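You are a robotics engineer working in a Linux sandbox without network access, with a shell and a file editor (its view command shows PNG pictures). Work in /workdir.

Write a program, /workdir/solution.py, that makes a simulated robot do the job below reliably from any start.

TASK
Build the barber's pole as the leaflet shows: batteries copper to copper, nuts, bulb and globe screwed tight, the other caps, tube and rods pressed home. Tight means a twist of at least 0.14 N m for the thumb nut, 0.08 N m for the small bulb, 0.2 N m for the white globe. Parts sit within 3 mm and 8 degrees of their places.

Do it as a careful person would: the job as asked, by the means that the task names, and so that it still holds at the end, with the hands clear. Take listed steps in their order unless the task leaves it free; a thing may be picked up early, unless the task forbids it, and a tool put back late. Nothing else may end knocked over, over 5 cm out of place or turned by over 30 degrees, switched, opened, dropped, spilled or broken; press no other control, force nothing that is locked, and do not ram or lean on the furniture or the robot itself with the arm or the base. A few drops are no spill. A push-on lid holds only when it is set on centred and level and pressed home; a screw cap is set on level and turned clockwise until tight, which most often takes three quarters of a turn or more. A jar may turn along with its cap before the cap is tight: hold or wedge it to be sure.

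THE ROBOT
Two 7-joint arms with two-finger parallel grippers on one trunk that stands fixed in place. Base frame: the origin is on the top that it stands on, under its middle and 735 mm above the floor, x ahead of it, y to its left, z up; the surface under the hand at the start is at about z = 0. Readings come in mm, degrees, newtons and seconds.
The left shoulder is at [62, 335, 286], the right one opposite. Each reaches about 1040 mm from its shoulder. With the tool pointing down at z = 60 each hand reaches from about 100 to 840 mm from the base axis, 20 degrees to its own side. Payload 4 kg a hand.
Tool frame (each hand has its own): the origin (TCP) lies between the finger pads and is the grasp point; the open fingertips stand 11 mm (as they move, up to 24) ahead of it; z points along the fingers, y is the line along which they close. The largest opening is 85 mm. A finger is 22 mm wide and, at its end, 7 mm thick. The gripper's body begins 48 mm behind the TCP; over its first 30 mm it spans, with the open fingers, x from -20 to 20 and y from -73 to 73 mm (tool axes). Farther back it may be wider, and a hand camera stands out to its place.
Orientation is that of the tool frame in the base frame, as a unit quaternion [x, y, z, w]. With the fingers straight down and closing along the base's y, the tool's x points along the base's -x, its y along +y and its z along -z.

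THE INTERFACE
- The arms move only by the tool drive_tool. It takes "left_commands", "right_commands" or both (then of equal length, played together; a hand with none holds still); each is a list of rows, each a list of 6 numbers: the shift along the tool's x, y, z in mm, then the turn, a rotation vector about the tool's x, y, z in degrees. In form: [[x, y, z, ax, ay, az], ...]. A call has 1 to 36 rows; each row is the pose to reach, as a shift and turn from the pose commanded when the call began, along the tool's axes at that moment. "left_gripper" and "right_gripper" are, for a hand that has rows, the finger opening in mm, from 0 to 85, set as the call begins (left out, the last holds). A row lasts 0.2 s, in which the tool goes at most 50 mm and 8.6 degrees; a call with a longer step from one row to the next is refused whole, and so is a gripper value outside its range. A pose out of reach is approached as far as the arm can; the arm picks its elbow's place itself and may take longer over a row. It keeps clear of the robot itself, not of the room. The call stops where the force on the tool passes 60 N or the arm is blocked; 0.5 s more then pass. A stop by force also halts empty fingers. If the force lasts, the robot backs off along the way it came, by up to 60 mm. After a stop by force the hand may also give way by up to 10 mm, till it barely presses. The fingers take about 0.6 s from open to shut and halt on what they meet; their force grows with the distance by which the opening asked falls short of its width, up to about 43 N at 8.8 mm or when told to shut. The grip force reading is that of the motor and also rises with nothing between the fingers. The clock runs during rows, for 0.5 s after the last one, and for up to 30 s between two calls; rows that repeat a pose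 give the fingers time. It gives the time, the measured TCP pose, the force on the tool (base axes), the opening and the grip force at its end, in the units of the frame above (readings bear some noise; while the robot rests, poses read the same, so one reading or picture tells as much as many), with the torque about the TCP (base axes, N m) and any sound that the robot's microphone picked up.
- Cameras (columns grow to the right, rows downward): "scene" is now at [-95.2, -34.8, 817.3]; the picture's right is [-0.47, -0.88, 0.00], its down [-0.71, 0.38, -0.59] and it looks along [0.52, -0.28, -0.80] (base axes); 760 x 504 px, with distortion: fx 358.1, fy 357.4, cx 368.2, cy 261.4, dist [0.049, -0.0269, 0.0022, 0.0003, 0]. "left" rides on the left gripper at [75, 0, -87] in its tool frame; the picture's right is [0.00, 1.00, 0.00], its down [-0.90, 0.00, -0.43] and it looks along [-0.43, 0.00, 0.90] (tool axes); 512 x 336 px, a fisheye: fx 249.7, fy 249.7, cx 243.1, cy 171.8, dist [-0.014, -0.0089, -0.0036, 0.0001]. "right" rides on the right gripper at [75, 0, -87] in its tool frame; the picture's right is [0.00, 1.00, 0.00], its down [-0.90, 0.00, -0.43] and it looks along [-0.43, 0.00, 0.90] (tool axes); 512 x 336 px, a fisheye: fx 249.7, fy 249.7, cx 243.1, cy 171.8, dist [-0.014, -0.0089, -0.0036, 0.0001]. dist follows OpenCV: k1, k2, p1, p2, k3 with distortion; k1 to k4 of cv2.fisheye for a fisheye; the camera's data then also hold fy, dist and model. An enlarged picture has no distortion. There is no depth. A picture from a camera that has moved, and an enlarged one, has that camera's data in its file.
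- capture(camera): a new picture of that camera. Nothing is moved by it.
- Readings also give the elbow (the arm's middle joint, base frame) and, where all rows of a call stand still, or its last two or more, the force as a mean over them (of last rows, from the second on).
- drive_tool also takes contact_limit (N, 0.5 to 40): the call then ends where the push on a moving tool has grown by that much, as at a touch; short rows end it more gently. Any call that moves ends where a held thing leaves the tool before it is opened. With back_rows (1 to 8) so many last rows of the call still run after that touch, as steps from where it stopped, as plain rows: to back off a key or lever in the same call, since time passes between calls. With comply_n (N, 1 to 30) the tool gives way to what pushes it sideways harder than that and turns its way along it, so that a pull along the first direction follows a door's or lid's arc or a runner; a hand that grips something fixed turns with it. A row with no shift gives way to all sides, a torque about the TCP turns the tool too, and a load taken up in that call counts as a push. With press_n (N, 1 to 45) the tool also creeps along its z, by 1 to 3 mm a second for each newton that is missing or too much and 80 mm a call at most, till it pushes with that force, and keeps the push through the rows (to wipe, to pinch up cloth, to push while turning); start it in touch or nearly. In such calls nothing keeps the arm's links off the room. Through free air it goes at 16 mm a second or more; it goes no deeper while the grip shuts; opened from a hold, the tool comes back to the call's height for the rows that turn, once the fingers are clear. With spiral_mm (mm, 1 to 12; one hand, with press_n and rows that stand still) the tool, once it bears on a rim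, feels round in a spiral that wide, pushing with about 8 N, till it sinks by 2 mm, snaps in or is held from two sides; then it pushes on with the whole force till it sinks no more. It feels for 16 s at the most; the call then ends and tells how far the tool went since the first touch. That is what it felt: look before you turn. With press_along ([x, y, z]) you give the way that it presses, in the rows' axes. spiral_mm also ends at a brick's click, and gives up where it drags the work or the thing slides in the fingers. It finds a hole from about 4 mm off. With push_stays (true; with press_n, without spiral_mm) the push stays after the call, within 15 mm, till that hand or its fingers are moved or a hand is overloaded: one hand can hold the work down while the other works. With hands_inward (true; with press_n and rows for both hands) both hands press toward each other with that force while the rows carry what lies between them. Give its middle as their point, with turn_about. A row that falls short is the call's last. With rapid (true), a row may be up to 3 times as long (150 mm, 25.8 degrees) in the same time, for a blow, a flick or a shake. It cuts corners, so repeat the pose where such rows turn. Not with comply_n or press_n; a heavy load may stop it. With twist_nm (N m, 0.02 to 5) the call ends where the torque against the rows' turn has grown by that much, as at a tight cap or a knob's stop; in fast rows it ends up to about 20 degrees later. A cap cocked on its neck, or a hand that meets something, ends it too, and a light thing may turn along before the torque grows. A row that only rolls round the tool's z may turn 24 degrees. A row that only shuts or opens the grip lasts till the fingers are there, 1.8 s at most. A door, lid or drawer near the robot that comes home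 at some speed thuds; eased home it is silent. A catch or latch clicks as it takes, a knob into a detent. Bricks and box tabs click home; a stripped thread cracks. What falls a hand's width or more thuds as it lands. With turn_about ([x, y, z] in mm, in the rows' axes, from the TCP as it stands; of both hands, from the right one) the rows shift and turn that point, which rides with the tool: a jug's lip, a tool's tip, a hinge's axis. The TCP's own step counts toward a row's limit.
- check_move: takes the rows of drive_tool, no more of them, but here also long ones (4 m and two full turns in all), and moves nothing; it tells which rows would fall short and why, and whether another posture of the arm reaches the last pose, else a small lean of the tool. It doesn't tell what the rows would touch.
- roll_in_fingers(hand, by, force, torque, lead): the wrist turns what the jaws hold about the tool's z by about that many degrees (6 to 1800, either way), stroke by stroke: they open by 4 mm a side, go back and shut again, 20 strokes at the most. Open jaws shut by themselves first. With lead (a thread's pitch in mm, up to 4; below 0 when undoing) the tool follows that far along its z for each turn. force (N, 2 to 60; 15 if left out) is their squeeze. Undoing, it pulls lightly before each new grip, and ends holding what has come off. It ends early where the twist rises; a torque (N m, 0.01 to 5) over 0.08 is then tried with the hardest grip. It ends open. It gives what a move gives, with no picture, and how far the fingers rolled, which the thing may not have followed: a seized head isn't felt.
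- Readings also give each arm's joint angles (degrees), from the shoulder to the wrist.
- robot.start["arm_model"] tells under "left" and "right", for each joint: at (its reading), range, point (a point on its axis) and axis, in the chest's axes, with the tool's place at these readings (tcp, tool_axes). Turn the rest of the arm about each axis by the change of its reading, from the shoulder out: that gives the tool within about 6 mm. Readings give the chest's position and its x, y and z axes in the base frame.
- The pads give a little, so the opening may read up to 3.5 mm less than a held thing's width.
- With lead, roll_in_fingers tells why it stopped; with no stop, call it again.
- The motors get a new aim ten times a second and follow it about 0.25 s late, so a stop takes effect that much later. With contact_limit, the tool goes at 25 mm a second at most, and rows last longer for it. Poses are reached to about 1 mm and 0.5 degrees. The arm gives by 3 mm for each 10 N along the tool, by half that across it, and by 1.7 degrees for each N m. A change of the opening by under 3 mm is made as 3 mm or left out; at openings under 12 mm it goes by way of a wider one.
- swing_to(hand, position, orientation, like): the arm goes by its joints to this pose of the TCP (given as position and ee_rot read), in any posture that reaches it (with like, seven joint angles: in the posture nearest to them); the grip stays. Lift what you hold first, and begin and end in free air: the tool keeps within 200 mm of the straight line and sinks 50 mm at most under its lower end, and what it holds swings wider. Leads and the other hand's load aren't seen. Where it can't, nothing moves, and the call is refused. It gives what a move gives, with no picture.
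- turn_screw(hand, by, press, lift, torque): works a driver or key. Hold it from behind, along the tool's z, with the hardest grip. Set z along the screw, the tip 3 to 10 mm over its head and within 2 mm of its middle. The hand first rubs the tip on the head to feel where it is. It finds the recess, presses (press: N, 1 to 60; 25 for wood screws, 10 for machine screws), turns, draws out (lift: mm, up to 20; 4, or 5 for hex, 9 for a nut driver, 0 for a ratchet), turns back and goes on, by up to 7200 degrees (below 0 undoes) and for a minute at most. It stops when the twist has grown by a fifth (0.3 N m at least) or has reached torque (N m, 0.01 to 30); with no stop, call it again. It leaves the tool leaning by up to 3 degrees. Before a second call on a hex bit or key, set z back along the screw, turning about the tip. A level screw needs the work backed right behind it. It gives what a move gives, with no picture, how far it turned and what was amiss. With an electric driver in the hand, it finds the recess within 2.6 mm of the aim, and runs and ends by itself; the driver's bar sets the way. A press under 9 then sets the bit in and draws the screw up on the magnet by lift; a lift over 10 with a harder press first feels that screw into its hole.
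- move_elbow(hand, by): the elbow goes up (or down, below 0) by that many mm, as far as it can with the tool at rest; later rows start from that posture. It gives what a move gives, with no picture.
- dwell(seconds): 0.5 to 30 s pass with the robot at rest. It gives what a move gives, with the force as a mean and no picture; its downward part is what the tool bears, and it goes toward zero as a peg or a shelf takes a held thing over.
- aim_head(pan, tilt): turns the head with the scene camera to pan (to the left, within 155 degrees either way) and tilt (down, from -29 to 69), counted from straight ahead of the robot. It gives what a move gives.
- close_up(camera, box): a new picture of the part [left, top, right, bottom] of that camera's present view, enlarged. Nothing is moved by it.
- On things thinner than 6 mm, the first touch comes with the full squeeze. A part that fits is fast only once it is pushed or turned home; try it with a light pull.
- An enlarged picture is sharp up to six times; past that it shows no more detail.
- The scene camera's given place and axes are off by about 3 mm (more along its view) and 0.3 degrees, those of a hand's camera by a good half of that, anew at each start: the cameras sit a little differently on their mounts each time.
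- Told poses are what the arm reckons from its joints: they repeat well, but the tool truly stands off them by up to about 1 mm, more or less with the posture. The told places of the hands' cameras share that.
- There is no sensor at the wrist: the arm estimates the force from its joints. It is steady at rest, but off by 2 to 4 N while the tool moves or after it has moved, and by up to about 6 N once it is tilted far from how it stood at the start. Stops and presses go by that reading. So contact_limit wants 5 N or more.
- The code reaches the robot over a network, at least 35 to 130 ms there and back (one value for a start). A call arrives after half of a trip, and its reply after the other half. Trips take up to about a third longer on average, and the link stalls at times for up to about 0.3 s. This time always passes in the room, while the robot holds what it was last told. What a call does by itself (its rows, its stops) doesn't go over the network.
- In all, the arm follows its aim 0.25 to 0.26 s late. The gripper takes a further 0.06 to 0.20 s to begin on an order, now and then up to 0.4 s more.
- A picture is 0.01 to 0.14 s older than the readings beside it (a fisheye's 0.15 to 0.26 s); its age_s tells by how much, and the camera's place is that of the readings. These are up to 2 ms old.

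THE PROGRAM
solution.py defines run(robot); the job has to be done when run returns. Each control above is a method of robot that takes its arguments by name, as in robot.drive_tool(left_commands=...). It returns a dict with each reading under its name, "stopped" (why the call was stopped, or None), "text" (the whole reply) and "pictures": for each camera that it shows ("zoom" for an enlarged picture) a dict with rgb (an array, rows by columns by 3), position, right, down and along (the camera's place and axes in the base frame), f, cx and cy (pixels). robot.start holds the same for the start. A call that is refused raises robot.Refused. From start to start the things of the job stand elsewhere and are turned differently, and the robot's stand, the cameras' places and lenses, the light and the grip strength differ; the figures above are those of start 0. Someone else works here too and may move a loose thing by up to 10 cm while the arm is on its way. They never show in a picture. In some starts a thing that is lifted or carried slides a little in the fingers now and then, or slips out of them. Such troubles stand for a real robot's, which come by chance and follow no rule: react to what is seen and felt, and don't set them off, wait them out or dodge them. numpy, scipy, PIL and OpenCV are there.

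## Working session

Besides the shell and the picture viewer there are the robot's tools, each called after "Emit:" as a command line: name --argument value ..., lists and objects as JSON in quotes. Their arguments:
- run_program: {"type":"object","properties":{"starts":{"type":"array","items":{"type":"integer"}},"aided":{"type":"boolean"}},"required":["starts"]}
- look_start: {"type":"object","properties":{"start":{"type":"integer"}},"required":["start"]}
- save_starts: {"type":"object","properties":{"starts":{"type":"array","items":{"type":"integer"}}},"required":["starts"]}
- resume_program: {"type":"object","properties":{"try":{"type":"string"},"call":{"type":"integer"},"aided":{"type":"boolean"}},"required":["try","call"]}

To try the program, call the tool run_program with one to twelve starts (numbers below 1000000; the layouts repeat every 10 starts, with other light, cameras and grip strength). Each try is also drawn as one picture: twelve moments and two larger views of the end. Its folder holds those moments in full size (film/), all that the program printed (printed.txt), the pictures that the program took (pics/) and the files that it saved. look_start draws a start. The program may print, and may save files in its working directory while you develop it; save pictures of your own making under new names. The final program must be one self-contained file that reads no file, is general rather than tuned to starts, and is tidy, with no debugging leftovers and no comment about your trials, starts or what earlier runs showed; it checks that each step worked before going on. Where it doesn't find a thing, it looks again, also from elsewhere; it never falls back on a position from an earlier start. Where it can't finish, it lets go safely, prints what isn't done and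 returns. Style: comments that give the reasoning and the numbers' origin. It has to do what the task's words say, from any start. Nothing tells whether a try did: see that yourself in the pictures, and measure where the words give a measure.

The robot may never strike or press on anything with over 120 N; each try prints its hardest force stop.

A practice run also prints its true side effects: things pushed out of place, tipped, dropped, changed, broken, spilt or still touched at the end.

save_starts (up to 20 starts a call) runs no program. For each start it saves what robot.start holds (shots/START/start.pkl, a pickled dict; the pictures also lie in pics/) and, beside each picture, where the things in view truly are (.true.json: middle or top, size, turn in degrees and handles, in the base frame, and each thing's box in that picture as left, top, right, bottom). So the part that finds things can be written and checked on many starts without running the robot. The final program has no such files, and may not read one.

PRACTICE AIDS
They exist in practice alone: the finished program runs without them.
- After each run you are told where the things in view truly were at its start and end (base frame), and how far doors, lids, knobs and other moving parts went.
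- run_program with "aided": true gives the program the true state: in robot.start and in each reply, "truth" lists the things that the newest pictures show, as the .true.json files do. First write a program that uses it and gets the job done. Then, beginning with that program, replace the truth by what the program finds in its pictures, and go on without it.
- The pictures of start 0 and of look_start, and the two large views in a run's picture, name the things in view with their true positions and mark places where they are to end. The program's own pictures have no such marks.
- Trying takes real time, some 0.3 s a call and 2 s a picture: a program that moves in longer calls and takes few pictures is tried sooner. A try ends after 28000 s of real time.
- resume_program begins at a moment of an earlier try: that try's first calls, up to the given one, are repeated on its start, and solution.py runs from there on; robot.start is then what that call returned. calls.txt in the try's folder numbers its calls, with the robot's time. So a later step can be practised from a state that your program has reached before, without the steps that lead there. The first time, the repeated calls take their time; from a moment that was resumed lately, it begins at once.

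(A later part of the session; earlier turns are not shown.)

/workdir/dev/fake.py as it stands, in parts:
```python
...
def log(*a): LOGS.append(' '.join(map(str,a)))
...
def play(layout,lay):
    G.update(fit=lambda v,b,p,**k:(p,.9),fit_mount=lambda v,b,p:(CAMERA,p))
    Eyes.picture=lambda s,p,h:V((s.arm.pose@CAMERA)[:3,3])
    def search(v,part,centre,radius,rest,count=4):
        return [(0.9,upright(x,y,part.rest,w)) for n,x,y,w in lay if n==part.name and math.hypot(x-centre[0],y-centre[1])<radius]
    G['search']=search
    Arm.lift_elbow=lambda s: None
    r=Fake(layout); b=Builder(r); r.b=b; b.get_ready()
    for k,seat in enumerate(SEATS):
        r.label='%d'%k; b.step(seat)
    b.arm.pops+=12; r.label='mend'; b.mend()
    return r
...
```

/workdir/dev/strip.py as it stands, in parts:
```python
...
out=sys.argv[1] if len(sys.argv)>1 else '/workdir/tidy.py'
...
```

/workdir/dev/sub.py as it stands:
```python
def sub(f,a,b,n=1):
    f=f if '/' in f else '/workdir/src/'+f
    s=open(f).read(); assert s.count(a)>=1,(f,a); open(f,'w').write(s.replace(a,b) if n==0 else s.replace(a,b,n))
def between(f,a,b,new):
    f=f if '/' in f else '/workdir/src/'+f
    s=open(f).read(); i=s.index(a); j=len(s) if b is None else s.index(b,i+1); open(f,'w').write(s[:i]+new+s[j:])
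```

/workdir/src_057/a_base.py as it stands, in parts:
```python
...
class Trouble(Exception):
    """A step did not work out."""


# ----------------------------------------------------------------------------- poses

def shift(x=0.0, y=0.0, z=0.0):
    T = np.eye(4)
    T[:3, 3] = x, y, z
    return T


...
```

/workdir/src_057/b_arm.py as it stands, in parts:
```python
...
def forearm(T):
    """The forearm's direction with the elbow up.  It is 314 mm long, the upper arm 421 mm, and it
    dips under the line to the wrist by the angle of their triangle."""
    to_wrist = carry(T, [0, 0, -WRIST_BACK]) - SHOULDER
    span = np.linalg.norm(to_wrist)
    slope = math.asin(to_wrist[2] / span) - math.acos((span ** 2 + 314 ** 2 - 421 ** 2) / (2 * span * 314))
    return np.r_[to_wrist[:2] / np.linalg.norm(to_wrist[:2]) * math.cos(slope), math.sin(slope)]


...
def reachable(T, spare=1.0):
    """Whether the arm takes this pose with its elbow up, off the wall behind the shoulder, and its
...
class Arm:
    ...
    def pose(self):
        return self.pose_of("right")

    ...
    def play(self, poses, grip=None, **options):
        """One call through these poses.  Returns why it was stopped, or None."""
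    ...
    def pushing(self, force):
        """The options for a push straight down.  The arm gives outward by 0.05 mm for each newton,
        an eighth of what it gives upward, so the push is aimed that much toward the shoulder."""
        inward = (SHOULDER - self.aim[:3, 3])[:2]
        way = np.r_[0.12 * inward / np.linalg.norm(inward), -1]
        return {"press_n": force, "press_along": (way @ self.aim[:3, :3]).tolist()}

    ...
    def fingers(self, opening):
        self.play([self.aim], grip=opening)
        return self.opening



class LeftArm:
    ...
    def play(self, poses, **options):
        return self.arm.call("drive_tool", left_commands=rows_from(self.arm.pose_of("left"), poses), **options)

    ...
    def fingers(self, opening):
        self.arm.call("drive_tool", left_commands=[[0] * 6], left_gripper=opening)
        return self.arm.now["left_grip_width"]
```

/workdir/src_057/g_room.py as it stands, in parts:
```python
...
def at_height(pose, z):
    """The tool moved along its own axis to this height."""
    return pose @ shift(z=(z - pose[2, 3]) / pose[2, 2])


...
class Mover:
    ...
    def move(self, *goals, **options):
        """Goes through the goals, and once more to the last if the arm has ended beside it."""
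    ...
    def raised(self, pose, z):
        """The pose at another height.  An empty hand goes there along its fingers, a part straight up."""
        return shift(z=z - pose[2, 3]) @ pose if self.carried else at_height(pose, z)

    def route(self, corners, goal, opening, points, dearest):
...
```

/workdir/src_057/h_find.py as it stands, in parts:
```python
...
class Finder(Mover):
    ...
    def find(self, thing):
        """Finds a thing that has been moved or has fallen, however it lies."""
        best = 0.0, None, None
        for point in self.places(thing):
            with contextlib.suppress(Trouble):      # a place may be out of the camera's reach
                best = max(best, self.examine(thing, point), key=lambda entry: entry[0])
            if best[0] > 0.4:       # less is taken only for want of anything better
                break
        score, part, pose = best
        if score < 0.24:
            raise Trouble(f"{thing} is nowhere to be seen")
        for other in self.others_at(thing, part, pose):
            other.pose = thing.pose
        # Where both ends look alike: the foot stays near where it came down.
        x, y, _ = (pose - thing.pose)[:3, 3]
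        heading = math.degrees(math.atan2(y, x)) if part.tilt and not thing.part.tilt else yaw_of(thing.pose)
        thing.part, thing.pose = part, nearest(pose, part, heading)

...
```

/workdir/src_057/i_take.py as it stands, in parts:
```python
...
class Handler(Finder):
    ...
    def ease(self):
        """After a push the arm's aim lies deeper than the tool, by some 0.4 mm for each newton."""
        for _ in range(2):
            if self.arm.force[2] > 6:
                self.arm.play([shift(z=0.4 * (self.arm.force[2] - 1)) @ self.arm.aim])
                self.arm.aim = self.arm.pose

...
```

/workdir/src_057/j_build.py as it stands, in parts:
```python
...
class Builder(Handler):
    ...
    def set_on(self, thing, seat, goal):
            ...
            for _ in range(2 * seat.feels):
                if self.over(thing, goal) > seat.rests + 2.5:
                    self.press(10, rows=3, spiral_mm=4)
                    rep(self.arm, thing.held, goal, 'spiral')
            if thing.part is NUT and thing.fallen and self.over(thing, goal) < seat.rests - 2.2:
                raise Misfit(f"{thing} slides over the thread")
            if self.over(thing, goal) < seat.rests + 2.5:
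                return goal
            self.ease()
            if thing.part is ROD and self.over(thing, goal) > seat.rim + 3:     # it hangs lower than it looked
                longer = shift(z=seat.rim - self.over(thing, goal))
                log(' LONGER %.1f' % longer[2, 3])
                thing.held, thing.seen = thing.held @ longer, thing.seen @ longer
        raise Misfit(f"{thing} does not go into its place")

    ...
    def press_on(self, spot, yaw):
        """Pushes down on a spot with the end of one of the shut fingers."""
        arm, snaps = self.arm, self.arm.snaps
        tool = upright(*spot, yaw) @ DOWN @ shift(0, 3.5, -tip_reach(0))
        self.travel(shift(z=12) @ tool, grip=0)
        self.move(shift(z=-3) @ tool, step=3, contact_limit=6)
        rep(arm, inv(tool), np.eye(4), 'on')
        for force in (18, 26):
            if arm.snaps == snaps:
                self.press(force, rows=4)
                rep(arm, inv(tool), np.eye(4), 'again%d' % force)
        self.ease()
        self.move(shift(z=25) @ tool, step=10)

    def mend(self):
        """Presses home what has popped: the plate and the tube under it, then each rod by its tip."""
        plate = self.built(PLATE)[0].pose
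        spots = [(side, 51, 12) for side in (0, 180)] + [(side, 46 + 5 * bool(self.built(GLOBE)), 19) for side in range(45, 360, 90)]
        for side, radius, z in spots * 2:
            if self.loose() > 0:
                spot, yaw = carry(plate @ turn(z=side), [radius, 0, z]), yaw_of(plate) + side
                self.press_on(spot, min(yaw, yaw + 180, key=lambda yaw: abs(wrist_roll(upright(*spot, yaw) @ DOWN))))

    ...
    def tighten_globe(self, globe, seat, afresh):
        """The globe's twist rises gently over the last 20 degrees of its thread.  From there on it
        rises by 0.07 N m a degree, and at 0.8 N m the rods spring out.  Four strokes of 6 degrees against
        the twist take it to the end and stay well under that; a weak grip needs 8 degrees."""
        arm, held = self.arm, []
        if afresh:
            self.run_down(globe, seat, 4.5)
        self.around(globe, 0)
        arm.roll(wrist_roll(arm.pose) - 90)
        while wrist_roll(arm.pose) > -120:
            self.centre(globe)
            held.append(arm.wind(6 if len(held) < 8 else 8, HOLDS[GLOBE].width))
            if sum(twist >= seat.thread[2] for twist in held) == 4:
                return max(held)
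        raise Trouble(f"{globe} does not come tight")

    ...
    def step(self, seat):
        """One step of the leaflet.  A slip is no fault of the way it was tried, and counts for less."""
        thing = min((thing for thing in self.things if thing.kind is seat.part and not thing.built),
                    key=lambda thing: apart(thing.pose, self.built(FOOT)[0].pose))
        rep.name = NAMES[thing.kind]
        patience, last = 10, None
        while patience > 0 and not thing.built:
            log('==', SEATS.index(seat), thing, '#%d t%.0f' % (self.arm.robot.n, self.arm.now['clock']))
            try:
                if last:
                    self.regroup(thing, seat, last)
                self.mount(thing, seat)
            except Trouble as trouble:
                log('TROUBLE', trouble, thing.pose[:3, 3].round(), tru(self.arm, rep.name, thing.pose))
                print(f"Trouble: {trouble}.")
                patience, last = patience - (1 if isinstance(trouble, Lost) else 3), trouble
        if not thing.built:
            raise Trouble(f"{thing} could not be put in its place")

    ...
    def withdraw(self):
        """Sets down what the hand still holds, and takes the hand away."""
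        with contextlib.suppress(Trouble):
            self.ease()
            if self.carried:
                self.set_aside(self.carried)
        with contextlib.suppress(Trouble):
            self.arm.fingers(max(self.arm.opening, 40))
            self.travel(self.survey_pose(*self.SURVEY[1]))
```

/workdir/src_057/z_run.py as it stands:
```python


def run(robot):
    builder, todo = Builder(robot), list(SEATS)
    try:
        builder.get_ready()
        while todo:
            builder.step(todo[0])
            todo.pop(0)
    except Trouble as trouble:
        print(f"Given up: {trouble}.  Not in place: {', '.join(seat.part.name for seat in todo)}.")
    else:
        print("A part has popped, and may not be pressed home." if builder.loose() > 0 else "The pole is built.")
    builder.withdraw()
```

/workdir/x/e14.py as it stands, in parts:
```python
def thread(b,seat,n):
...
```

```bash
cd /workdir; cut -c1-170 runs/047_start61/log.txt | head -60; echo; cut -c1-170 runs/046_start61/log.txt | grep -v travel | head -70; echo;  grep -v "travel\| J \|centre" runs/054_start71/log.txt | cut -c1-200 | tail -60
```

```text
  centre 0.76 0.21 0.47 [ 0.61  0.07 -0.55] -0.0
  centre 0.75 0.23 0.37 [ 0.63  0.07 -0.52] 0.1
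  open lt 0.35 [0.6 0.1 0.1] #6 Tz 0.04 F -2 -2 0 p 436.0 -248.2 261.1 w 69.6 g 0.1 L 3 1 -2 T-0.17 tu(y133 t0 z46) cr(y140 t0 z199) ho(y73 t0 z211) bu(y60 t0 z231) gl(y8
  grip lt 0.33 [0.6 0.1 0.0] #8 Tz 0.03 F -3 -1 1 p 435.9 -248.0 261.3 w 59.2 g 29.4 L 3 1 -2 T-0.16 tu(y133 t0 z46) cr(y140 t0 z199) ho(y73 t0 z211) bu(y60 t0 z231) gl(y
  press lt 0.33 [0.7 0.0 0.1] #10 Tz 0.02 F -6 -1 20 p 436.0 -248.0 261.0 w 59.2 g 30.0 L 3 1 -2 T-0.15 tu(y133 t0 z46) cr(y140 t0 z199) ho(y73 t0 z211) bu(y60 t0 z231) g
  +1 lt 0.34 [0.9 -0.1 -0.1] #12 Tz 0.12 F -5 -0 20 p 436.2 -248.1 260.6 w 58.9 g 30.2 L 4 1 -2 T-0.15 tu(y133 t0 z46) cr(y140 t0 z199) ho(y73 t0 z211) bu(y60 t0 z231) gl
  +2 lt 0.34 [0.6 0.1 -0.8] #14 Tz 0.09 F -5 1 19 p 436.1 -247.9 259.8 w 58.9 g 29.8 L 4 1 -2 T-0.15 tu(y133 t0 z46) cr(y140 t0 z199) ho(y73 t0 z211) bu(y60 t0 z231) gl(y
  +3 lt 0.35 [0.5 0.0 -0.3] #16 Tz 0.12 F -4 0 19 p 436.1 -248.0 259.0 w 58.9 g 29.4 L 3 1 -2 T-0.15 tu(y133 t0 z46) cr(y140 t0 z199) ho(y73 t0 z211) bu(y60 t0 z231) gl(y
  +4 lt 0.39 [0.5 -0.0 -0.0] #18 Tz 0.21 F -4 0 17 p 436.1 -248.0 258.8 w 58.9 g 28.9 L 4 2 -2 T-0.18 tu(y133 t0 z46) cr(y140 t0 z199) ho(y73 t0 z211) bu(y60 t0 z231) gl(
  +5 lt 0.42 [0.9 0.2 -0.1] #20 Tz 0.30 F -3 -1 17 p 436.6 -247.8 258.3 w 58.4 g 28.2 L 4 2 -2 T-0.20 tu(y133 t0 z46) cr(y140 t0 z199) ho(y73 t0 z211) bu(y60 t0 z231) gl(
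  +6 lt 0.41 [0.8 0.1 -0.1] #22 Tz 0.30 F -4 0 16 p 436.5 -247.9 257.8 w 58.4 g 27.7 L 4 2 -2 T-0.20 tu(y133 t0 z46) cr(y140 t0 z199) ho(y73 t0 z211) bu(y60 t0 z231) gl(y
  +7 lt 0.42 [0.7 0.1 -0.2] #24 Tz 0.17 F -4 -1 14 p 436.5 -247.9 257.4 w 58.0 g 26.4 L 3 2 -2 T-0.20 tu(y133 t0 z46) cr(y140 t0 z199) ho(y73 t0 z211) bu(y60 t0 z231) gl(
  +8 lt 0.41 [0.7 -0.1 -0.2] #26 Tz 0.18 F -4 -0 13 p 436.4 -248.0 257.1 w 58.0 g 26.6 L 4 2 -2 T-0.20 tu(y133 t0 z46) cr(y140 t0 z199) ho(y73 t0 z211) bu(y60 t0 z231) gl
  +9 lt 0.40 [0.7 -0.2 -0.2] #28 Tz 0.09 F -5 -1 10 p 436.3 -248.1 256.6 w 57.6 g 25.8 L 3 2 -2 T-0.20 tu(y133 t0 z46) cr(y140 t0 z199) ho(y73 t0 z211) bu(y60 t0 z231) gl
  +10 lt 0.39 [0.9 -0.0 -0.2] #30 Tz 0.14 F -4 -1 10 p 436.4 -248.0 256.4 w 57.2 g 30.8 L 3 1 -3 T-0.20 tu(y133 t0 z46) cr(y140 t0 z199) ho(y73 t0 z211) bu(y60 t0 z231) g
  +11 lt 0.38 [0.6 -0.1 0.0] #32 Tz 0.14 F -2 -0 10 p 436.1 -248.1 256.2 w 57.2 g 29.8 L 3 1 -2 T-0.19 tu(y133 t0 z46) cr(y140 t0 z199) ho(y73 t0 z211) bu(y60 t0 z231) gl
  +12 lt 0.37 [0.3 0.0 -0.3] #34 Tz 0.08 F -3 -0 10 p 435.9 -248.0 256.1 w 56.8 g 29.2 L 4 1 -2 T-0.18 tu(y133 t0 z46) cr(y140 t0 z199) ho(y73 t0 z211) bu(y60 t0 z231) gl
  +13 lt 0.48 [0.4 0.0 -0.2] #36 Tz 0.42 F -2 -1 10 p 435.8 -248.0 255.9 w 56.4 g 28.4 L 4 2 -3 T-0.26 tu(y133 t0 z46) cr(y140 t0 z199) ho(y73 t0 z211) bu(y60 t0 z231) gl
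  +14 lt 0.52 [0.4 0.0 -0.3] #38 Tz 0.56 F -3 -2 10 p 435.8 -247.9 255.9 w 56.4 g 28.4 L 4 2 -2 T-0.28 tu(y133 t0 z46) cr(y140 t0 z199) ho(y73 t0 z211) bu(y60 t0 z231) gl
  +15 lt 0.54 [0.3 -0.0 -0.4] #40 Tz 0.48 F -2 -0 10 p 435.7 -248.0 255.9 w 56.4 g 28.5 L 4 2 -3 T-0.28 tu(y133 t0 z46) cr(y140 t0 z199) ho(y73 t0 z211) bu(y60 t0 z231) g
  +16 lt 0.57 [0.4 0.1 -0.4] #42 Tz 0.58 F -3 -2 10 p 435.9 -247.8 255.9 w 56.4 g 28.6 L 4 3 -3 T-0.29 tu(y133 t0 z46) cr(y140 t0 z199) ho(y73 t0 z211) bu(y60 t0 z231) gl
  off lt 0.13 [0.6 0.1 0.0] #46 Tz 0.10 F -1 0 -0 p 435.1 -248.1 254.6 w 69.6 g 0.0 L 2 0 -2 T-0.03 tu(y133 t0 z46) cr(y140 t0 z199) ho(y74 t0 z211) bu(y60 t0 z231) gl(y7
  centre 0.75 1.22 0.04 [0.62 0.04 0.16] 0.7
  centre 0.75 0.22 0.23 [ 0.52 -0.07 -0.16] 0.6
  open lt 0.14 [0.5 -0.1 0.2] #51 Tz -0.03 F -1 -1 2 p 435.9 -248.2 254.6 w 69.6 g 0.1 L 3 0 -2 T-0.02 tu(y133 t0 z46) cr(y140 t0 z199) ho(y74 t0 z211) bu(y60 t0 z231) gl
  grip lt 0.16 [0.5 -0.1 -0.0] #53 Tz -0.04 F -1 -1 2 p 435.9 -248.1 254.9 w 59.2 g 30.0 L 3 0 -2 T-0.03 tu(y133 t0 z46) cr(y140 t0 z199) ho(y74 t0 z211) bu(y60 t0 z231) 
  +1 lt 0.42 [0.4 -0.0 -0.1] #55 Tz 0.30 F -1 -1 2 p 435.8 -248.1 254.9 w 59.2 g 29.8 L 3 1 -2 T-0.23 tu(y133 t0 z46) cr(y140 t0 z199) ho(y73 t0 z211) bu(y60 t0 z231) gl(
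  +2 lt 0.46 [0.5 -0.2 -0.9] #57 Tz 0.34 F -0 -2 2 p 435.8 -248.2 254.9 w 59.2 g 29.8 L 4 2 -2 T-0.23 tu(y133 t0 z46) cr(y140 t0 z199) ho(y73 t0 z211) bu(y60 t0 z231) gl(
  +3 lt 0.46 [0.5 -0.1 -0.3] #59 Tz 0.46 F -0 -1 2 p 435.8 -248.2 254.8 w 59.2 g 30.0 L 4 2 -2 T-0.22 tu(y133 t0 z46) cr(y140 t0 z199) ho(y73 t0 z211) bu(y60 t0 z231) gl(
  +4 lt 0.47 [0.5 -0.1 -0.2] #61 Tz 0.48 F -0 -0 1 p 435.8 -248.2 254.8 w 59.2 g 29.3 L 4 2 -2 T-0.22 tu(y133 t0 z46) cr(y140 t0 z199) ho(y73 t0 z211) bu(y60 t0 z231) gl(
  +5 lt 0.65 [0.4 -0.1 -1.0] #63 Tz 0.65 F -1 -1 0 p 435.8 -248.1 254.8 w 59.2 g 29.7 L 4 3 -2 T-0.35 tu(y132 t0 z46) cr(y140 t0 z199) ho(y73 t0 z211) bu(y59 t0 z231) gl(
  +6 lt 0.66 [0.4 -0.1 -1.4] #65 Tz 0.67 F -2 -1 0 p 435.9 -248.1 254.8 w 59.2 g 30.2 L 5 3 -2 T-0.33 tu(y132 t0 z46) cr(y139 t0 z199) ho(y72 t0 z211) bu(y59 t0 z231) gl(
  off lt 0.24 [0.4 -0.1 -0.7] #68 Tz 0.04 F -2 -0 0 p 435.9 -248.1 254.8 w 69.2 g 0.1 L 4 2 -2 T0.01 tu(y132 t0 z46) cr(y140 t0 z199) ho(y73 t0 z211) bu(y59 t0 z231) gl(y

== 17 the white globe #1 t1044
 plan 11 lean 0 rolls -20 -23
 J  #2 365 -222 335 roll -30 swing -1 j 1 2 -18 98 1 79 -40 e 79 -335 705 
 sight 0.67 [0.6 0.1] 0.2
 plan 11 lean 0 rolls -30 -33
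 J  #4 183 -21 151 roll -38 swing -14 j 38 20 -37 119 17 45 -66 e 177 -245 681 
 close look white globe [(0.96, [257.4, 3.8], 0.0), (0.1, [239.7, -10.4], 0.0)]
 plan 12 lean 0 rolls -40 -43
 J lifted #6 184 -22 150 roll -38 swing -10 j 45 18 -27 120 11 43 -60 e 156 -240 685 
 J  #7 257 4 106 roll -40 swing -10 j 46 28 -18 113 13 39 -62 e 202 -191 657 
 still there 0.86 [-0.   0.  -0.1]
 in hand 0.73 [ 0.  -0.1  0.2] w 58.4
 J  #13 436 -247 330 roll -42 swing -1 j 11 10 -1 90 0 79 -51 e 135 -321 700 
 steady [-76. 357. 208. -39.] [-79. 336. 208. -39.]
  L at pinch #16 off [-0.  -0.4  0.7] [-0.1 -0.   0.1] F 3 1 -2 T -0.17 0.03 -0.17 w 26.0 j 63 57 -16 122 -31 -96 -78  
  L pinched #17 off [-0.1  0.8  0.6] [-0.2  0.   0.1] F 3 1 1 T -0.26 -0.07 -0.21 w 4.8 j 63 57 -16 122 -31 -97 -78  
 in hand 0.73 [-0.  -0.1  0.3] w 58.4
 work 0.68 [0.1 0.2]
  touch #21 [ 0.3 -0.   7. ] F-0 T(436 -248 z230 y76 t0) 
  eased #21 [0. 0. 0.] F-0 T(436 -248 z230 y76 t0) 
  centre 0.69 0.50 -0.13 [ 0.34 -0.19 -0.37] -0.1
  centre 0.70 0.55 -0.16 [ 0.4  -0.13 -0.38] -0.1
  centre 0.70 -0.41 0.05 [ 0.54 -0.12 -0.44] -0.1
  stroke #30 Tz 0.11 F -3 -1 1 p 436.5 -247.4 264.9 w 58.9 g 9.2 L 3 1 -1 T-0.14 tu(y133 t0 z46) cr(y140 t0 z199) ho(y74 t0 z211) bu(y60 t0 z231) gl(y-163 t0 z228)  
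  centre 0.70 -0.08 -0.08 [ 0.36  0.05 -0.51] -0.2
  stroke #33 Tz 0.18 F -4 -1 1 p 436.3 -247.6 263.3 w 56.8 g 3.1 L 3 1 -2 T-0.14 tu(y133 t0 z46) cr(y140 t0 z199) ho(y74 t0 z211) bu(y60 t0 z231) gl(y-43 t0 z226)  
  centre 0.70 -0.54 -0.18 [ 0.3  -0.04 -0.37] -0.2
  centre 0.71 -0.53 -0.09 [ 0.32 -0.05 -0.43] -0.1
  centre 0.71 0.24 0.30 [ 0.29 -0.16 -0.46] -0.1
  stroke #40 Tz 0.19 F -1 -1 0 p 435.8 -248.6 261.5 w 59.2 g 11.8 L 3 2 -2 T-0.26 tu(y133 t0 z46) cr(y140 t0 z199) ho(y73 t0 z211) bu(y60 t0 z231) gl(y81 t0 z224)  
  centre 0.72 0.48 0.36 [-0.07 -0.21  0.16] 0.3
  centre 0.72 0.54 0.43 [-0.02 -0.14  0.14] -0.7
  centre 0.75 -0.66 -0.29 [0.19 0.04 0.14] -0.8
  centre 0.74 0.27 -0.56 [-0.08 -0.13 -0.36] -0.2
   HEARD pop #50
  felt -0.06 #50 Tz 0.38 F -2 -1 1 p 437.1 -248.0 261.1 w 58.9 g 16.7 L 5 1 -2 T-0.01 tu(y132 t0 z46) cr(y139 t0 z199) ho(y72 t0 z211) bu(y58 t0 z231) gl(y74 t0 z224) pop
  centre 0.70 -0.19 0.17 [ 0.05 -0.1  -0.27] -1.9
   HEARD pop, pop, pop, pop #54
  felt 0.44 #54 Tz 0.46 F -1 -0 2 p 436.9 -248.1 261.6 w 59.2 g 20.2 L 6 4 -2 T-0.22 tu(y132 t0 z46) cr(y137 t0 z199) ho(y70 t0 z211) bu(y57 t0 z231) gl(y73 t0 z224) pop,
  L held #55 off [1.3 0.9 1. ] [0.  0.3 0.1] F 6 3 -3 T -0.10 -0.12 -0.02 w 4.8 j 63 57 -16 122 -32 -96 -78  
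   HEARD pop #56
  L opened #56 off [0.2 0.9 0.4] [ 0.  -0.1  0.1] F 4 1 -3 T -0.03 -0.07 -0.35 w 26.0 j 63 57 -16 122 -31 -96 -78 pop 
 inspect 0.89 [0.1 0.1 0.1] T(436 -248 z224 y74 t0) 5
 J lifted #62 436 -247 336 roll -25 swing 13 j 49 12 46 90 -9 81 -23 e 128 -263 696 
 J  #63 384 -256 254 roll 2 swing 7 j 48 7 40 110 -5 64 0 e 105 -290 702 
  on #64 [ 1.5 -0.1 -2.3] F5 T(436 -248 z224 y74 t0) 
  again18 #65 [ 3.7  1.1 -3.7] F17 T(437 -248 z224 y74 t0) heard: snap
SHORT [-1.8 -0.  -7.8] []
 J  #68 438 -299 255 roll -80 swing 16 j 44 16 51 103 -13 67 -73 e 154 -247 688 
  on #69 [ 1.4  0.1 -1.9] F5 T(436 -248 z224 y75 t0) 
  again18 #70 [ 5.5  0.7 -6.4] F17 T(437 -249 z224 y76 t0) heard: snap
SHORT [-2.   0.2 -7.6] []
 J lifted #73 438 -298 268 roll -80 swing 9 j 33 13 35 101 -7 68 -80 e 147 -282 694 
 J  #74 486 -246 254 roll 4 swing 6 j 23 20 17 92 -6 68 0 e 196 -277 681 
  on #75 [ 1.1  1.6 -1.7] F5 T(437 -249 z224 y76 t0) 
  again18 #76 [ 1.8  2.2 -2.3] F19 T(437 -249 z224 y76 t0) heard: snap
SHORT [-0.7 -0.2 -8.6] []
 J  #79 435 -196 254 roll 85 swing -1 j 18 15 -1 98 0 66 75 e 167 -299 692 
  on #80 [-0.8 -3.1 -1.7] F6 T(437 -249 z224 y76 t0) 
  again18 #81 [ 0.7 -2.3 -4.2] F18 T(437 -248 z224 y75 t0) heard: snap
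SHORT [ 0.3 -0.1 -7.9] []
 J  #84 394 -218 247 roll -49 swing 2 j 27 9 10 107 -1 63 -55 e 127 -302 700 
  on #85 [ 1.1  0.8 -1.9] F2 T(437 -248 z224 y75 t0) 
  again18 #86 [ 1.4  1.5 -2.6] F18 T(436 -248 z224 y75 t0) heard: snap
SHORT [ 0.4 -0.9 -7.5] []
== 18 the brass finial #88 t1235
 plan 20 lean 0 rolls -45 -53
 J  #89 387 -190 394 roll -63 swing 1 j 31 5 9 84 0 89 -71 e 97 -313 705 
 sight 0.63 [-0.2 -0. ] -0.9
 marks 0.92 [0.3 0. ] 0.0

still [-0.07, -0.04, -0.04, -0.06]
   stroke 212 #474 z 281.0 F 4 w 22.8 g 6 L -2.0 -0.5 T0.28 16 crown(z199.0 y140.0) holder(z211.0 y122.0) bulb(z238.0 y-103.0) globe(z0.0 y126.0) 
   stroke 212 #478 z 279.7 F 1 w 22.8 g 7 L -2.3 -0.7 T0.30 16 crown(z199.0 y140.0) holder(z211.0 y122.0) bulb(z237.0 y45.0) globe(z0.0 y126.0) 
   stroke 212 #484 z 277.6 F 3 w 22.8 g 6 L -2.3 -0.6 T0.28 16 crown(z199.0 y140.0) holder(z211.0 y122.0) bulb(z235.0 y-167.0) globe(z0.0 y126.0) 
   stroke 212 #488 z 277.0 F 2 w 22.8 g 6 L -2.5 -0.5 T0.30 16 crown(z199.0 y140.0) holder(z211.0 y122.0) bulb(z233.0 y-19.0) globe(z0.0 y126.0) 
   stroke 212 #499 z 275.4 F 3 w 22.8 g 7 L -2.3 -0.6 T0.31 16 crown(z199.0 y140.0) holder(z211.0 y121.0) bulb(z232.0 y129.0) globe(z0.0 y126.0) 
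   gripped 0 idle -0.08 [-0.05 -0.08 -0.1  -0.06 -0.13 -0.08 -0.09 -0.07] #514 z 277.4 F 3 w 22.8 g 28 L -2.3 -0.4 T0.29 16 crown(z199.0 y140.0) holder(z211.0 y121.0) bulb(z231.0 y129.0) globe(z0.0 y1
   felt 0.04 [-0.11 -0.07 -0.03  0.01  0.   -0.09 -0.08  0.01] #523 z 277.4 F 1 w 22.8 g 28 L -2.2 -0.3 T0.29 16 crown(z199.0 y140.0) holder(z211.0 y58.0) bulb(z231.0 y57.0) globe(z0.0 y126.0) 
    loaded [-0.03] [-0.03, -0.06] released -0.06 [-0.05, -0.07]
   gripped 25 idle -0.08 [-0.18 -0.06  0.02 -0.03 -0.03 -0.12 -0.17 -0.04] #550 z 278.0 F 1 w 22.4 g 34 L -2.1 -0.5 T0.29 16 crown(z199.0 y140.0) holder(z211.0 y57.0) bulb(z231.0 y57.0) globe(z0.0 y12
   felt 0.16 [0.   0.15 0.04 0.18 0.04 0.17 0.08 0.03] #560 z 277.5 F 25 w 22.4 g 33 L -0.9 0.4 T0.20 16 crown(z199.0 y140.0) holder(z211.0 y-1.0) bulb(z231.0 y-15.0) globe(z0.0 y126.0) 
    loaded [] [-0.06, -0.09] released 0.01 [-0.01, -0.01]
   gripped 25 idle -0.09 [-0.13 -0.08 -0.17 -0.18 -0.07  0.06 -0.1  -0.04] #581 z 278.5 F 2 w 22.4 g 27 L -2.0 -0.3 T0.29 16 crown(z199.0 y140.0) holder(z211.0 y-2.0) bulb(z231.0 y-15.0) globe(z0.0 y1
   felt 0.18 [0.14 0.06 0.06 0.13 0.14 0.07 0.04 0.11] #591 z 275.6 F 25 w 22.8 g 28 L -1.1 0.5 T0.23 16 crown(z199.0 y140.0) holder(z211.0 y-59.0) bulb(z231.0 y-73.0) globe(z0.0 y126.0) 
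    loaded [] [0.04, 0.05] released 0.01 [0.02, 0.0]
   gripped 25 idle -0.09 [ 0.   -0.02 -0.1  -0.09 -0.17 -0.04 -0.12 -0.19] #616 z 274.7 F 3 w 22.8 g 27 L -2.0 -0.4 T0.28 16 crown(z199.0 y140.0) holder(z211.0 y-60.0) bulb(z231.0 y-73.0) globe(z0.0 y
   felt 0.14 [0.01 0.1  0.07 0.   0.12 0.04 0.04 0.03] #626 z 274.3 F 25 w 22.8 g 27 L -1.0 0.4 T0.24 16 crown(z199.0 y140.0) holder(z211.0 y-131.0) bulb(z231.0 y-144.0) globe(z0.0 y126.0) 
    loaded [] [-0.07, -0.09] released -0.01 [-0.02, -0.03]
   gripped 0 idle -0.11 [-0.18 -0.03 -0.08 -0.11 -0.15 -0.03 -0.15 -0.11] #647 z 277.2 F 1 w 22.8 g 29 L -2.0 -0.2 T0.31 16 crown(z199.0 y140.0) holder(z211.0 y-131.0) bulb(z231.0 y-144.0) globe(z0.0 
   felt -0.08 [-0.2  -0.15 -0.18 -0.28 -0.33 -0.06 -0.11 -0.14] #656 z 277.4 F 2 w 22.8 g 29 L -2.3 -0.6 T0.36 16 crown(z199.0 y140.0) holder(z211.0 y-59.0) bulb(z231.0 y-72.0) globe(z0.0 y126.0) 
    loaded [-0.1] [-0.08, -0.07] released -0.03 [-0.02, -0.03]
   gripped 10 idle -0.11 [-0.15 -0.08 -0.18 -0.14 -0.08 -0.19  0.06 -0.12] #677 z 277.6 F 3 w 22.4 g 33 L -2.4 -0.7 T0.37 16 crown(z199.0 y140.0) holder(z211.0 y-59.0) bulb(z231.0 y-73.0) globe(z0.0 y
   felt -0.06 [-0.18 -0.19 -0.1  -0.21 -0.14 -0.26 -0.24 -0.06] #687 z 277.5 F 12 w 22.4 g 34 L -2.5 -1.2 T0.43 16 crown(z199.0 y140.0) holder(z211.0 y-8.0) bulb(z231.0 y-1.0) globe(z0.0 y126.0) 
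    loaded [] [0.0, 0.02] released 0.02 [0.01, 0.02]
   gripped 25 idle -0.08 [-0.05 -0.14 -0.04 -0.15 -0.15 -0.03 -0.04 -0.08] #710 z 277.5 F 0 w 22.8 g 27 L -2.6 -0.9 T0.40 16 crown(z199.0 y140.0) holder(z211.0 y-8.0) bulb(z231.0 y-1.0) globe(z0.0 y12
   felt 0.13 [ 0.13  0.06 -0.06  0.    0.21  0.04 -0.04 -0.01] #720 z 275.9 F 25 w 22.8 g 28 L -1.3 0.2 T0.29 16 crown(z199.0 y140.0) holder(z211.0 y-54.0) bulb(z231.0 y-67.0) globe(z0.0 y126.0) 
    loaded [] [-0.14, -0.14] released -0.21 [-0.21, -0.2]
  L held #726 off [0.5 1.2 0.3] [ 0.2 -0.  -0.1] F -2 -0 -3 T -0.23 -0.36 0.31 w 4.8 j 63 57 -15 123 -31 -96 -78  
  L opened #727 off [0.5 1.1 0.3] [ 0.2 -0.  -0.1] F -2 -0 -4 T -0.19 -0.35 0.31 w 26.0 j 63 57 -15 123 -31 -96 -78  
 inspect 0.87 [-0.1 -0.1 -1.5] T(436 -248 z231 y-67 t0) 0
 plan 12 along 0.0 w 60 lean 0 rolls -10 -13
 sight 0.65 [-0. -0.] -0.6
 close look white globe [(0.96, [256.8, 4.2], 0.0), (0.04, [271.7, -6.6], 0.0)]
 plan 12 along 0.0 w 60 lean 0 rolls -10 -13
 still there 0.89 [ 0.1 -0.2 -0.4]
 in hand #744 [(0.76, [-0.0, 0.0, 0.1])] w 59.2
 steady [-75. 354. 208. -40.] [-78. 332. 208. -40.]
  L at pinch #751 off [-0.4  0.   0.1] [ 0.2 -0.1 -0.3] F -4 -1 -4 T -0.23 -0.52 0.58 w 26.0 j 63 57 -15 123 -30 -96 -79  
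  L pinched #752 off [-0.5  1.2  0.1] [ 0.1 -0.1 -0.1] F -4 -0 -1 T -0.20 -0.52 0.54 w 4.8 j 63 57 -15 123 -30 -96 -78  
 work 0.70 [0.3 0.1]
 in hand #754 [(0.68, [-0.0, -0.0, 0.2]), (0.68, [-0.0, -0.0, 0.2]), (0.71, [-0.3, -0.1, 0.1])] w 59.2
  touch #756 [ 0.6 -0.   6.8] F3 T(436 -248 z230 y75 t0) 
  eased #756 [0. 0. 0.] F3 T(436 -248 z230 y75 t0) 
   let go #758 z 267.7 F 3 w 69.2 g 0 L -4.1 -1.0 T0.54 16 crown(z199.0 y140.0) holder(z211.0 y-54.0) bulb(z231.0 y-67.0) globe(z230.0 y75.0) 
   stroke 234 #767 z 265.8 F 2 w 58.5 g 10 L -3.4 -1.1 T0.53 16 crown(z199.0 y140.0) holder(z211.0 y-54.0) bulb(z231.0 y-67.0) globe(z228.0 y-158.0) 
   stroke 234 #773 z 264.0 F 2 w 58.8 g 9 L -3.3 -1.6 T0.51 16 crown(z199.0 y140.0) holder(z211.0 y-54.0) bulb(z231.0 y-67.0) globe(z226.0 y-32.0) 
   stroke 234 #777 z 261.5 F 3 w 58.5 g 9 L -3.2 -0.9 T0.51 16 crown(z199.0 y140.0) holder(z211.0 y-54.0) bulb(z231.0 y-67.0) globe(z224.0 y94.0) 
   turned 6 #792 z 261.6 F 2 w 59.2 g 28 L -2.7 -1.2 T0.53 16 crown(z199.0 y140.0) holder(z211.0 y-54.0) bulb(z231.0 y-67.0) globe(z224.0 y89.0) 
    gripped -0.04 nudged 0.16 [0.13, 0.16] released -0.09 [-0.09] HELD 0.25 0.25 
   turned 6 #802 z 261.7 F 2 w 59.2 g 33 L -2.4 -0.8 T0.56 16 crown(z199.0 y140.0) holder(z211.0 y-54.0) bulb(z231.0 y-68.0) globe(z224.0 y84.0) 
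    gripped -0.10 nudged 0.18 [0.19, 0.12] released -0.1 [-0.15] HELD 0.28 0.27 
   turned 8 #813 z 261.8 F 1 w 59.2 g 27 L -2.1 -0.8 T0.50 16 crown(z199.0 y139.0) holder(z211.0 y-54.0) bulb(z231.0 y-68.0) globe(z224.0 y76.0) 
    gripped -0.15 nudged 0.27 [0.29, 0.28] released -0.11 [-0.09] HELD 0.38 0.37 
   turned 10 #825 z 262.1 F 1 w 58.0 g 31 L -1.3 1.0 T0.20 16 crown(z199.0 y138.0) holder(z211.0 y-56.0) bulb(z231.0 y-69.0) globe(z224.0 y74.0) 
    gripped -0.09 nudged 0.52 [0.47, 0.48] released -0.08 [-0.07] HELD 0.60 0.55 
   HEARD pop, pop, pop, pop #833
   turned 12 #838 z 262.1 F 2 w 56.4 g 30 L 1.6 2.2 T0.35 16 crown(z199.0 y134.0) holder(z211.0 y-60.0) bulb(z231.0 y-74.0) globe(z224.0 y69.0) 
    gripped -0.07 nudged 0.91 [0.67, 0.73] released -0.03 [-0.05] HELD 0.94 0.78 
  L held #840 off [2.4 1.2 0.9] [ 0.   0.5 -0.1] F 1 2 -3 T -0.20 -0.47 0.66 w 4.8 j 63 57 -15 123 -31 -96 -78  
  L opened #841 off [2.4 1.  0.9] [0.1 0.6 0. ] F -1 -2 -4 T -0.32 -0.59 0.37 w 26.0 j 63 57 -15 123 -31 -96 -78  
```

```bash
cd /workdir/dev; cat > /tmp/ed.py <<'E'
from sub import *
A='/workdir/src/a_base.py'; B='/workdir/src/b_arm.py'; G='/workdir/src/g_room.py'; H='/workdir/src/h_find.py'; J='/workdir/src/j_build.py'; Z='/workdir/src/z_run.py'
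sub(A,'''    """A step did not work out."""
''','''    """A step did not work out."""


FAULTS = Trouble, ValueError, cv2.error     # a fit to a picture that shows too little can also fail in its sums
''')
sub(B,'''    slope = math.asin(to_wrist[2] / span) - math.acos((span ** 2 + 314 ** 2 - 421 ** 2) / (2 * span * 314))
''','''    slope = math.asin(to_wrist[2] / span) - math.acos(np.clip((span ** 2 + 314 ** 2 - 421 ** 2) / (2 * span * 314), -1, 1))
''')
sub(G,'''        """The pose at another height.  An empty hand goes there along its fingers, a part straight up."""
        return shift(z=z - pose[2, 3]) @ pose if self.carried else at_height(pose, z)
''','''        """The pose at another height.  An empty hand goes there along its fingers if the arm reaches
        that far, a part straight up."""
        along = at_height(pose, z)
        return along if not self.carried and reachable(along, 0) else shift(z=z - pose[2, 3]) @ pose
''')
sub(J,'''        """Pushes down on a spot with the end of one of the shut fingers."""''','''        """Pushes down on a spot with the end of one of the shut fingers.  It draws back along the
        line of its push, so that the finger does not drag the plate aside as the arm straightens."""''')
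sub(J,'''        self.ease()
        self.move(shift(z=25) @ tool, step=10)
''','''        way = np.array(arm.pushing(0)["press_along"])
        arm.play([arm.aim @ shift(*-back * way) for back in range(4, 21, 4)])
        self.move(shift(z=25) @ tool, step=10)
''')
sub(J,"in spots * 2:","in spots * 3:")
between(J,'''        """The globe's twist rises gently''','''        arm, held = self.arm, []''','''        """The globe's twist rises gently over the last 20 degrees of its thread.  Past the end, each
        stroke turns the plate by nearly a degree, and at 2 degrees the rods spring out.  So it stops at
        the first stroke that holds half as much again as is wanted; a weak grip slips sooner, and
        then four strokes of 6 degrees against the twist take it to the end."""
''')
sub(J,'''            if sum(twist >= seat.thread[2] for twist in held) == 4:''','''            if held[-1] >= 1.5 * seat.thread[2] or sum(twist >= seat.thread[2] for twist in held) == 4:''')
sub(J,'''            except Trouble as trouble:
                log('TROUBLE\'''','''            except FAULTS as trouble:
                log('TROUBLE\'''')
sub(J,'''        with contextlib.suppress(Trouble):
            self.ease()''','''        with contextlib.suppress(*FAULTS):
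            self.ease()''')
sub(J,'''        with contextlib.suppress(Trouble):
            self.arm.fingers(max''','''        with contextlib.suppress(*FAULTS):
            self.arm.fingers(max''')
sub(H,'with contextlib.suppress(Trouble):      #','with contextlib.suppress(*FAULTS):      #')
sub(Z,'except Trouble as trouble:','except FAULTS as trouble:')
E
PYTHONPATH=.:$PYTHONPATH python /tmp/ed.py; grep -n -A16 "def tighten_globe" ../src/j_build.py; python strip.py
sed -i "s/    b.arm.pops+=12; r.label='mend'; b.mend()/    b.arm.pops+=12; r.label='mend'; b.mend(); r.label='out'; b.withdraw(); log(' plan 99 lean 1 end',r.T[:3,3].round())/" fake.py
(python fake.py 8 9 > /tmp/f0.txt 2>&1 &  python fake.py 0 1 > /tmp/f3.txt 2>&1; wait); grep -hv "^In place\|^Tight" /tmp/f0.txt /tmp/f3.txt | cut -c1-200; grep -h "UNREACH\|TROUBLE\| end " /tmp/fake[0189].log
```

```text
267:    def tighten_globe(self, globe, seat, afresh):
268-        """The globe's twist rises gently over the last 20 degrees of its thread.  Past the end, each
269-        stroke turns the plate by nearly a degree, and at 2 degrees the rods spring out.  So it stops at
270-        the first stroke that holds half as much again as is wanted; a weak grip slips sooner, and
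271-        then four strokes of 6 degrees against the twist take it to the end."""
272-        arm, held = self.arm, []
273-        if afresh:
274-            self.run_down(globe, seat, 4.5)
275-        self.around(globe, 0)
276-        arm.roll(wrist_roll(arm.pose) - 90)
277-        while wrist_roll(arm.pose) > -120:
278-            self.centre(globe)
279-            held.append(arm.wind(6 if len(held) < 8 else 8, HOLDS[GLOBE].width))
280-            if held[-1] >= 1.5 * seat.thread[2] or sum(twist >= seat.thread[2] for twist in held) == 4:
281-                return max(held)
282-        raise Trouble(f"{globe} does not come tight")
283-
/workdir/tidy.py 2084 lines; longest 134
8 cpu 36 sim 1133 calls 455 {'3': 6, '4': 6, '5': 6, '9': 0, '10': 7, '13': 8, '16': 7, '17': 0, '19': 0}
    rolls -140 140 | rolls -140 140 | plan 59 along 0.0 w 10 lean 8 rolls -27 136 | plan 60 along 0.0 w 10 lean 8 rolls -27 136 | plan 52 along 0.0 w 10 lean 8 rolls -36 -82 | plan 49 along 0.0 w 10 l
9 cpu 38 sim 1139 calls 462 {'3': 6, '4': 6, '5': 6, '9': 0, '10': 7, '13': 8, '16': 7, '17': 0, '19': 0}
    rolls -140 140 | rolls -140 140 | plan 32 along 0.0 w 16 lean 8 rolls 43 40 | plan 31 along 0.0 w 16 lean 8 rolls 43 40 | plan 61 along 0.0 w 10 lean 8 rolls -30 138 | plan 62 along 0.0 w 10 lean 
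0 cpu 33 sim 1124 calls 453 {'3': 6, '4': 6, '5': 6, '9': 0, '10': 4, '11': 8, '12': 8, '13': 8, '16': 7, '17': 0, '19': 0}
    rolls -140 140 | rolls -140 140 | plan 42 along 0.0 w 58.8 lean 8 rolls -21 -14 | plan 44 along 0.0 w 58.8 lean 8 rolls -21 -14 | plan 73 along 0.0 w 10 lean 8 rolls -95 -144 | plan 70 along 0.0 w
1 cpu 37 sim 1134 calls 462 {'3': 6, '4': 6, '5': 6, '9': 0, '10': 1, '11': 8, '12': 8, '13': 8, '16': 7, '17': 0, '19': 0}
    rolls -140 140 | rolls -140 140 | plan 32 along 0.0 w 16 lean 8 rolls 63 62 | plan 32 along 0.0 w 16 lean 8 rolls 63 62 | plan 90 along 0.0 w 58.8 lean 24 rolls 19 15 | plan 93 along 0.0 w 58.8 le
 plan 99 lean 1 end [ 590. -289.  429.]
 plan 99 lean 1 end [ 590. -289.  429.]
 plan 99 lean 1 end [ 590. -289.  429.]
 plan 99 lean 1 end [ 590. -289.  429.]
```

```bash
cd /workdir; cp tidy.py solution.py; wc -l solution.py; python -c "import ast;ast.parse(open('solution.py').read())"; ls runs | tail
```

```text
2084 solution.py
054_start71
055_start73
055_start74
055_start75
056_start71
056_start73
056_start75
057_start76
057_start77
057_start78
```

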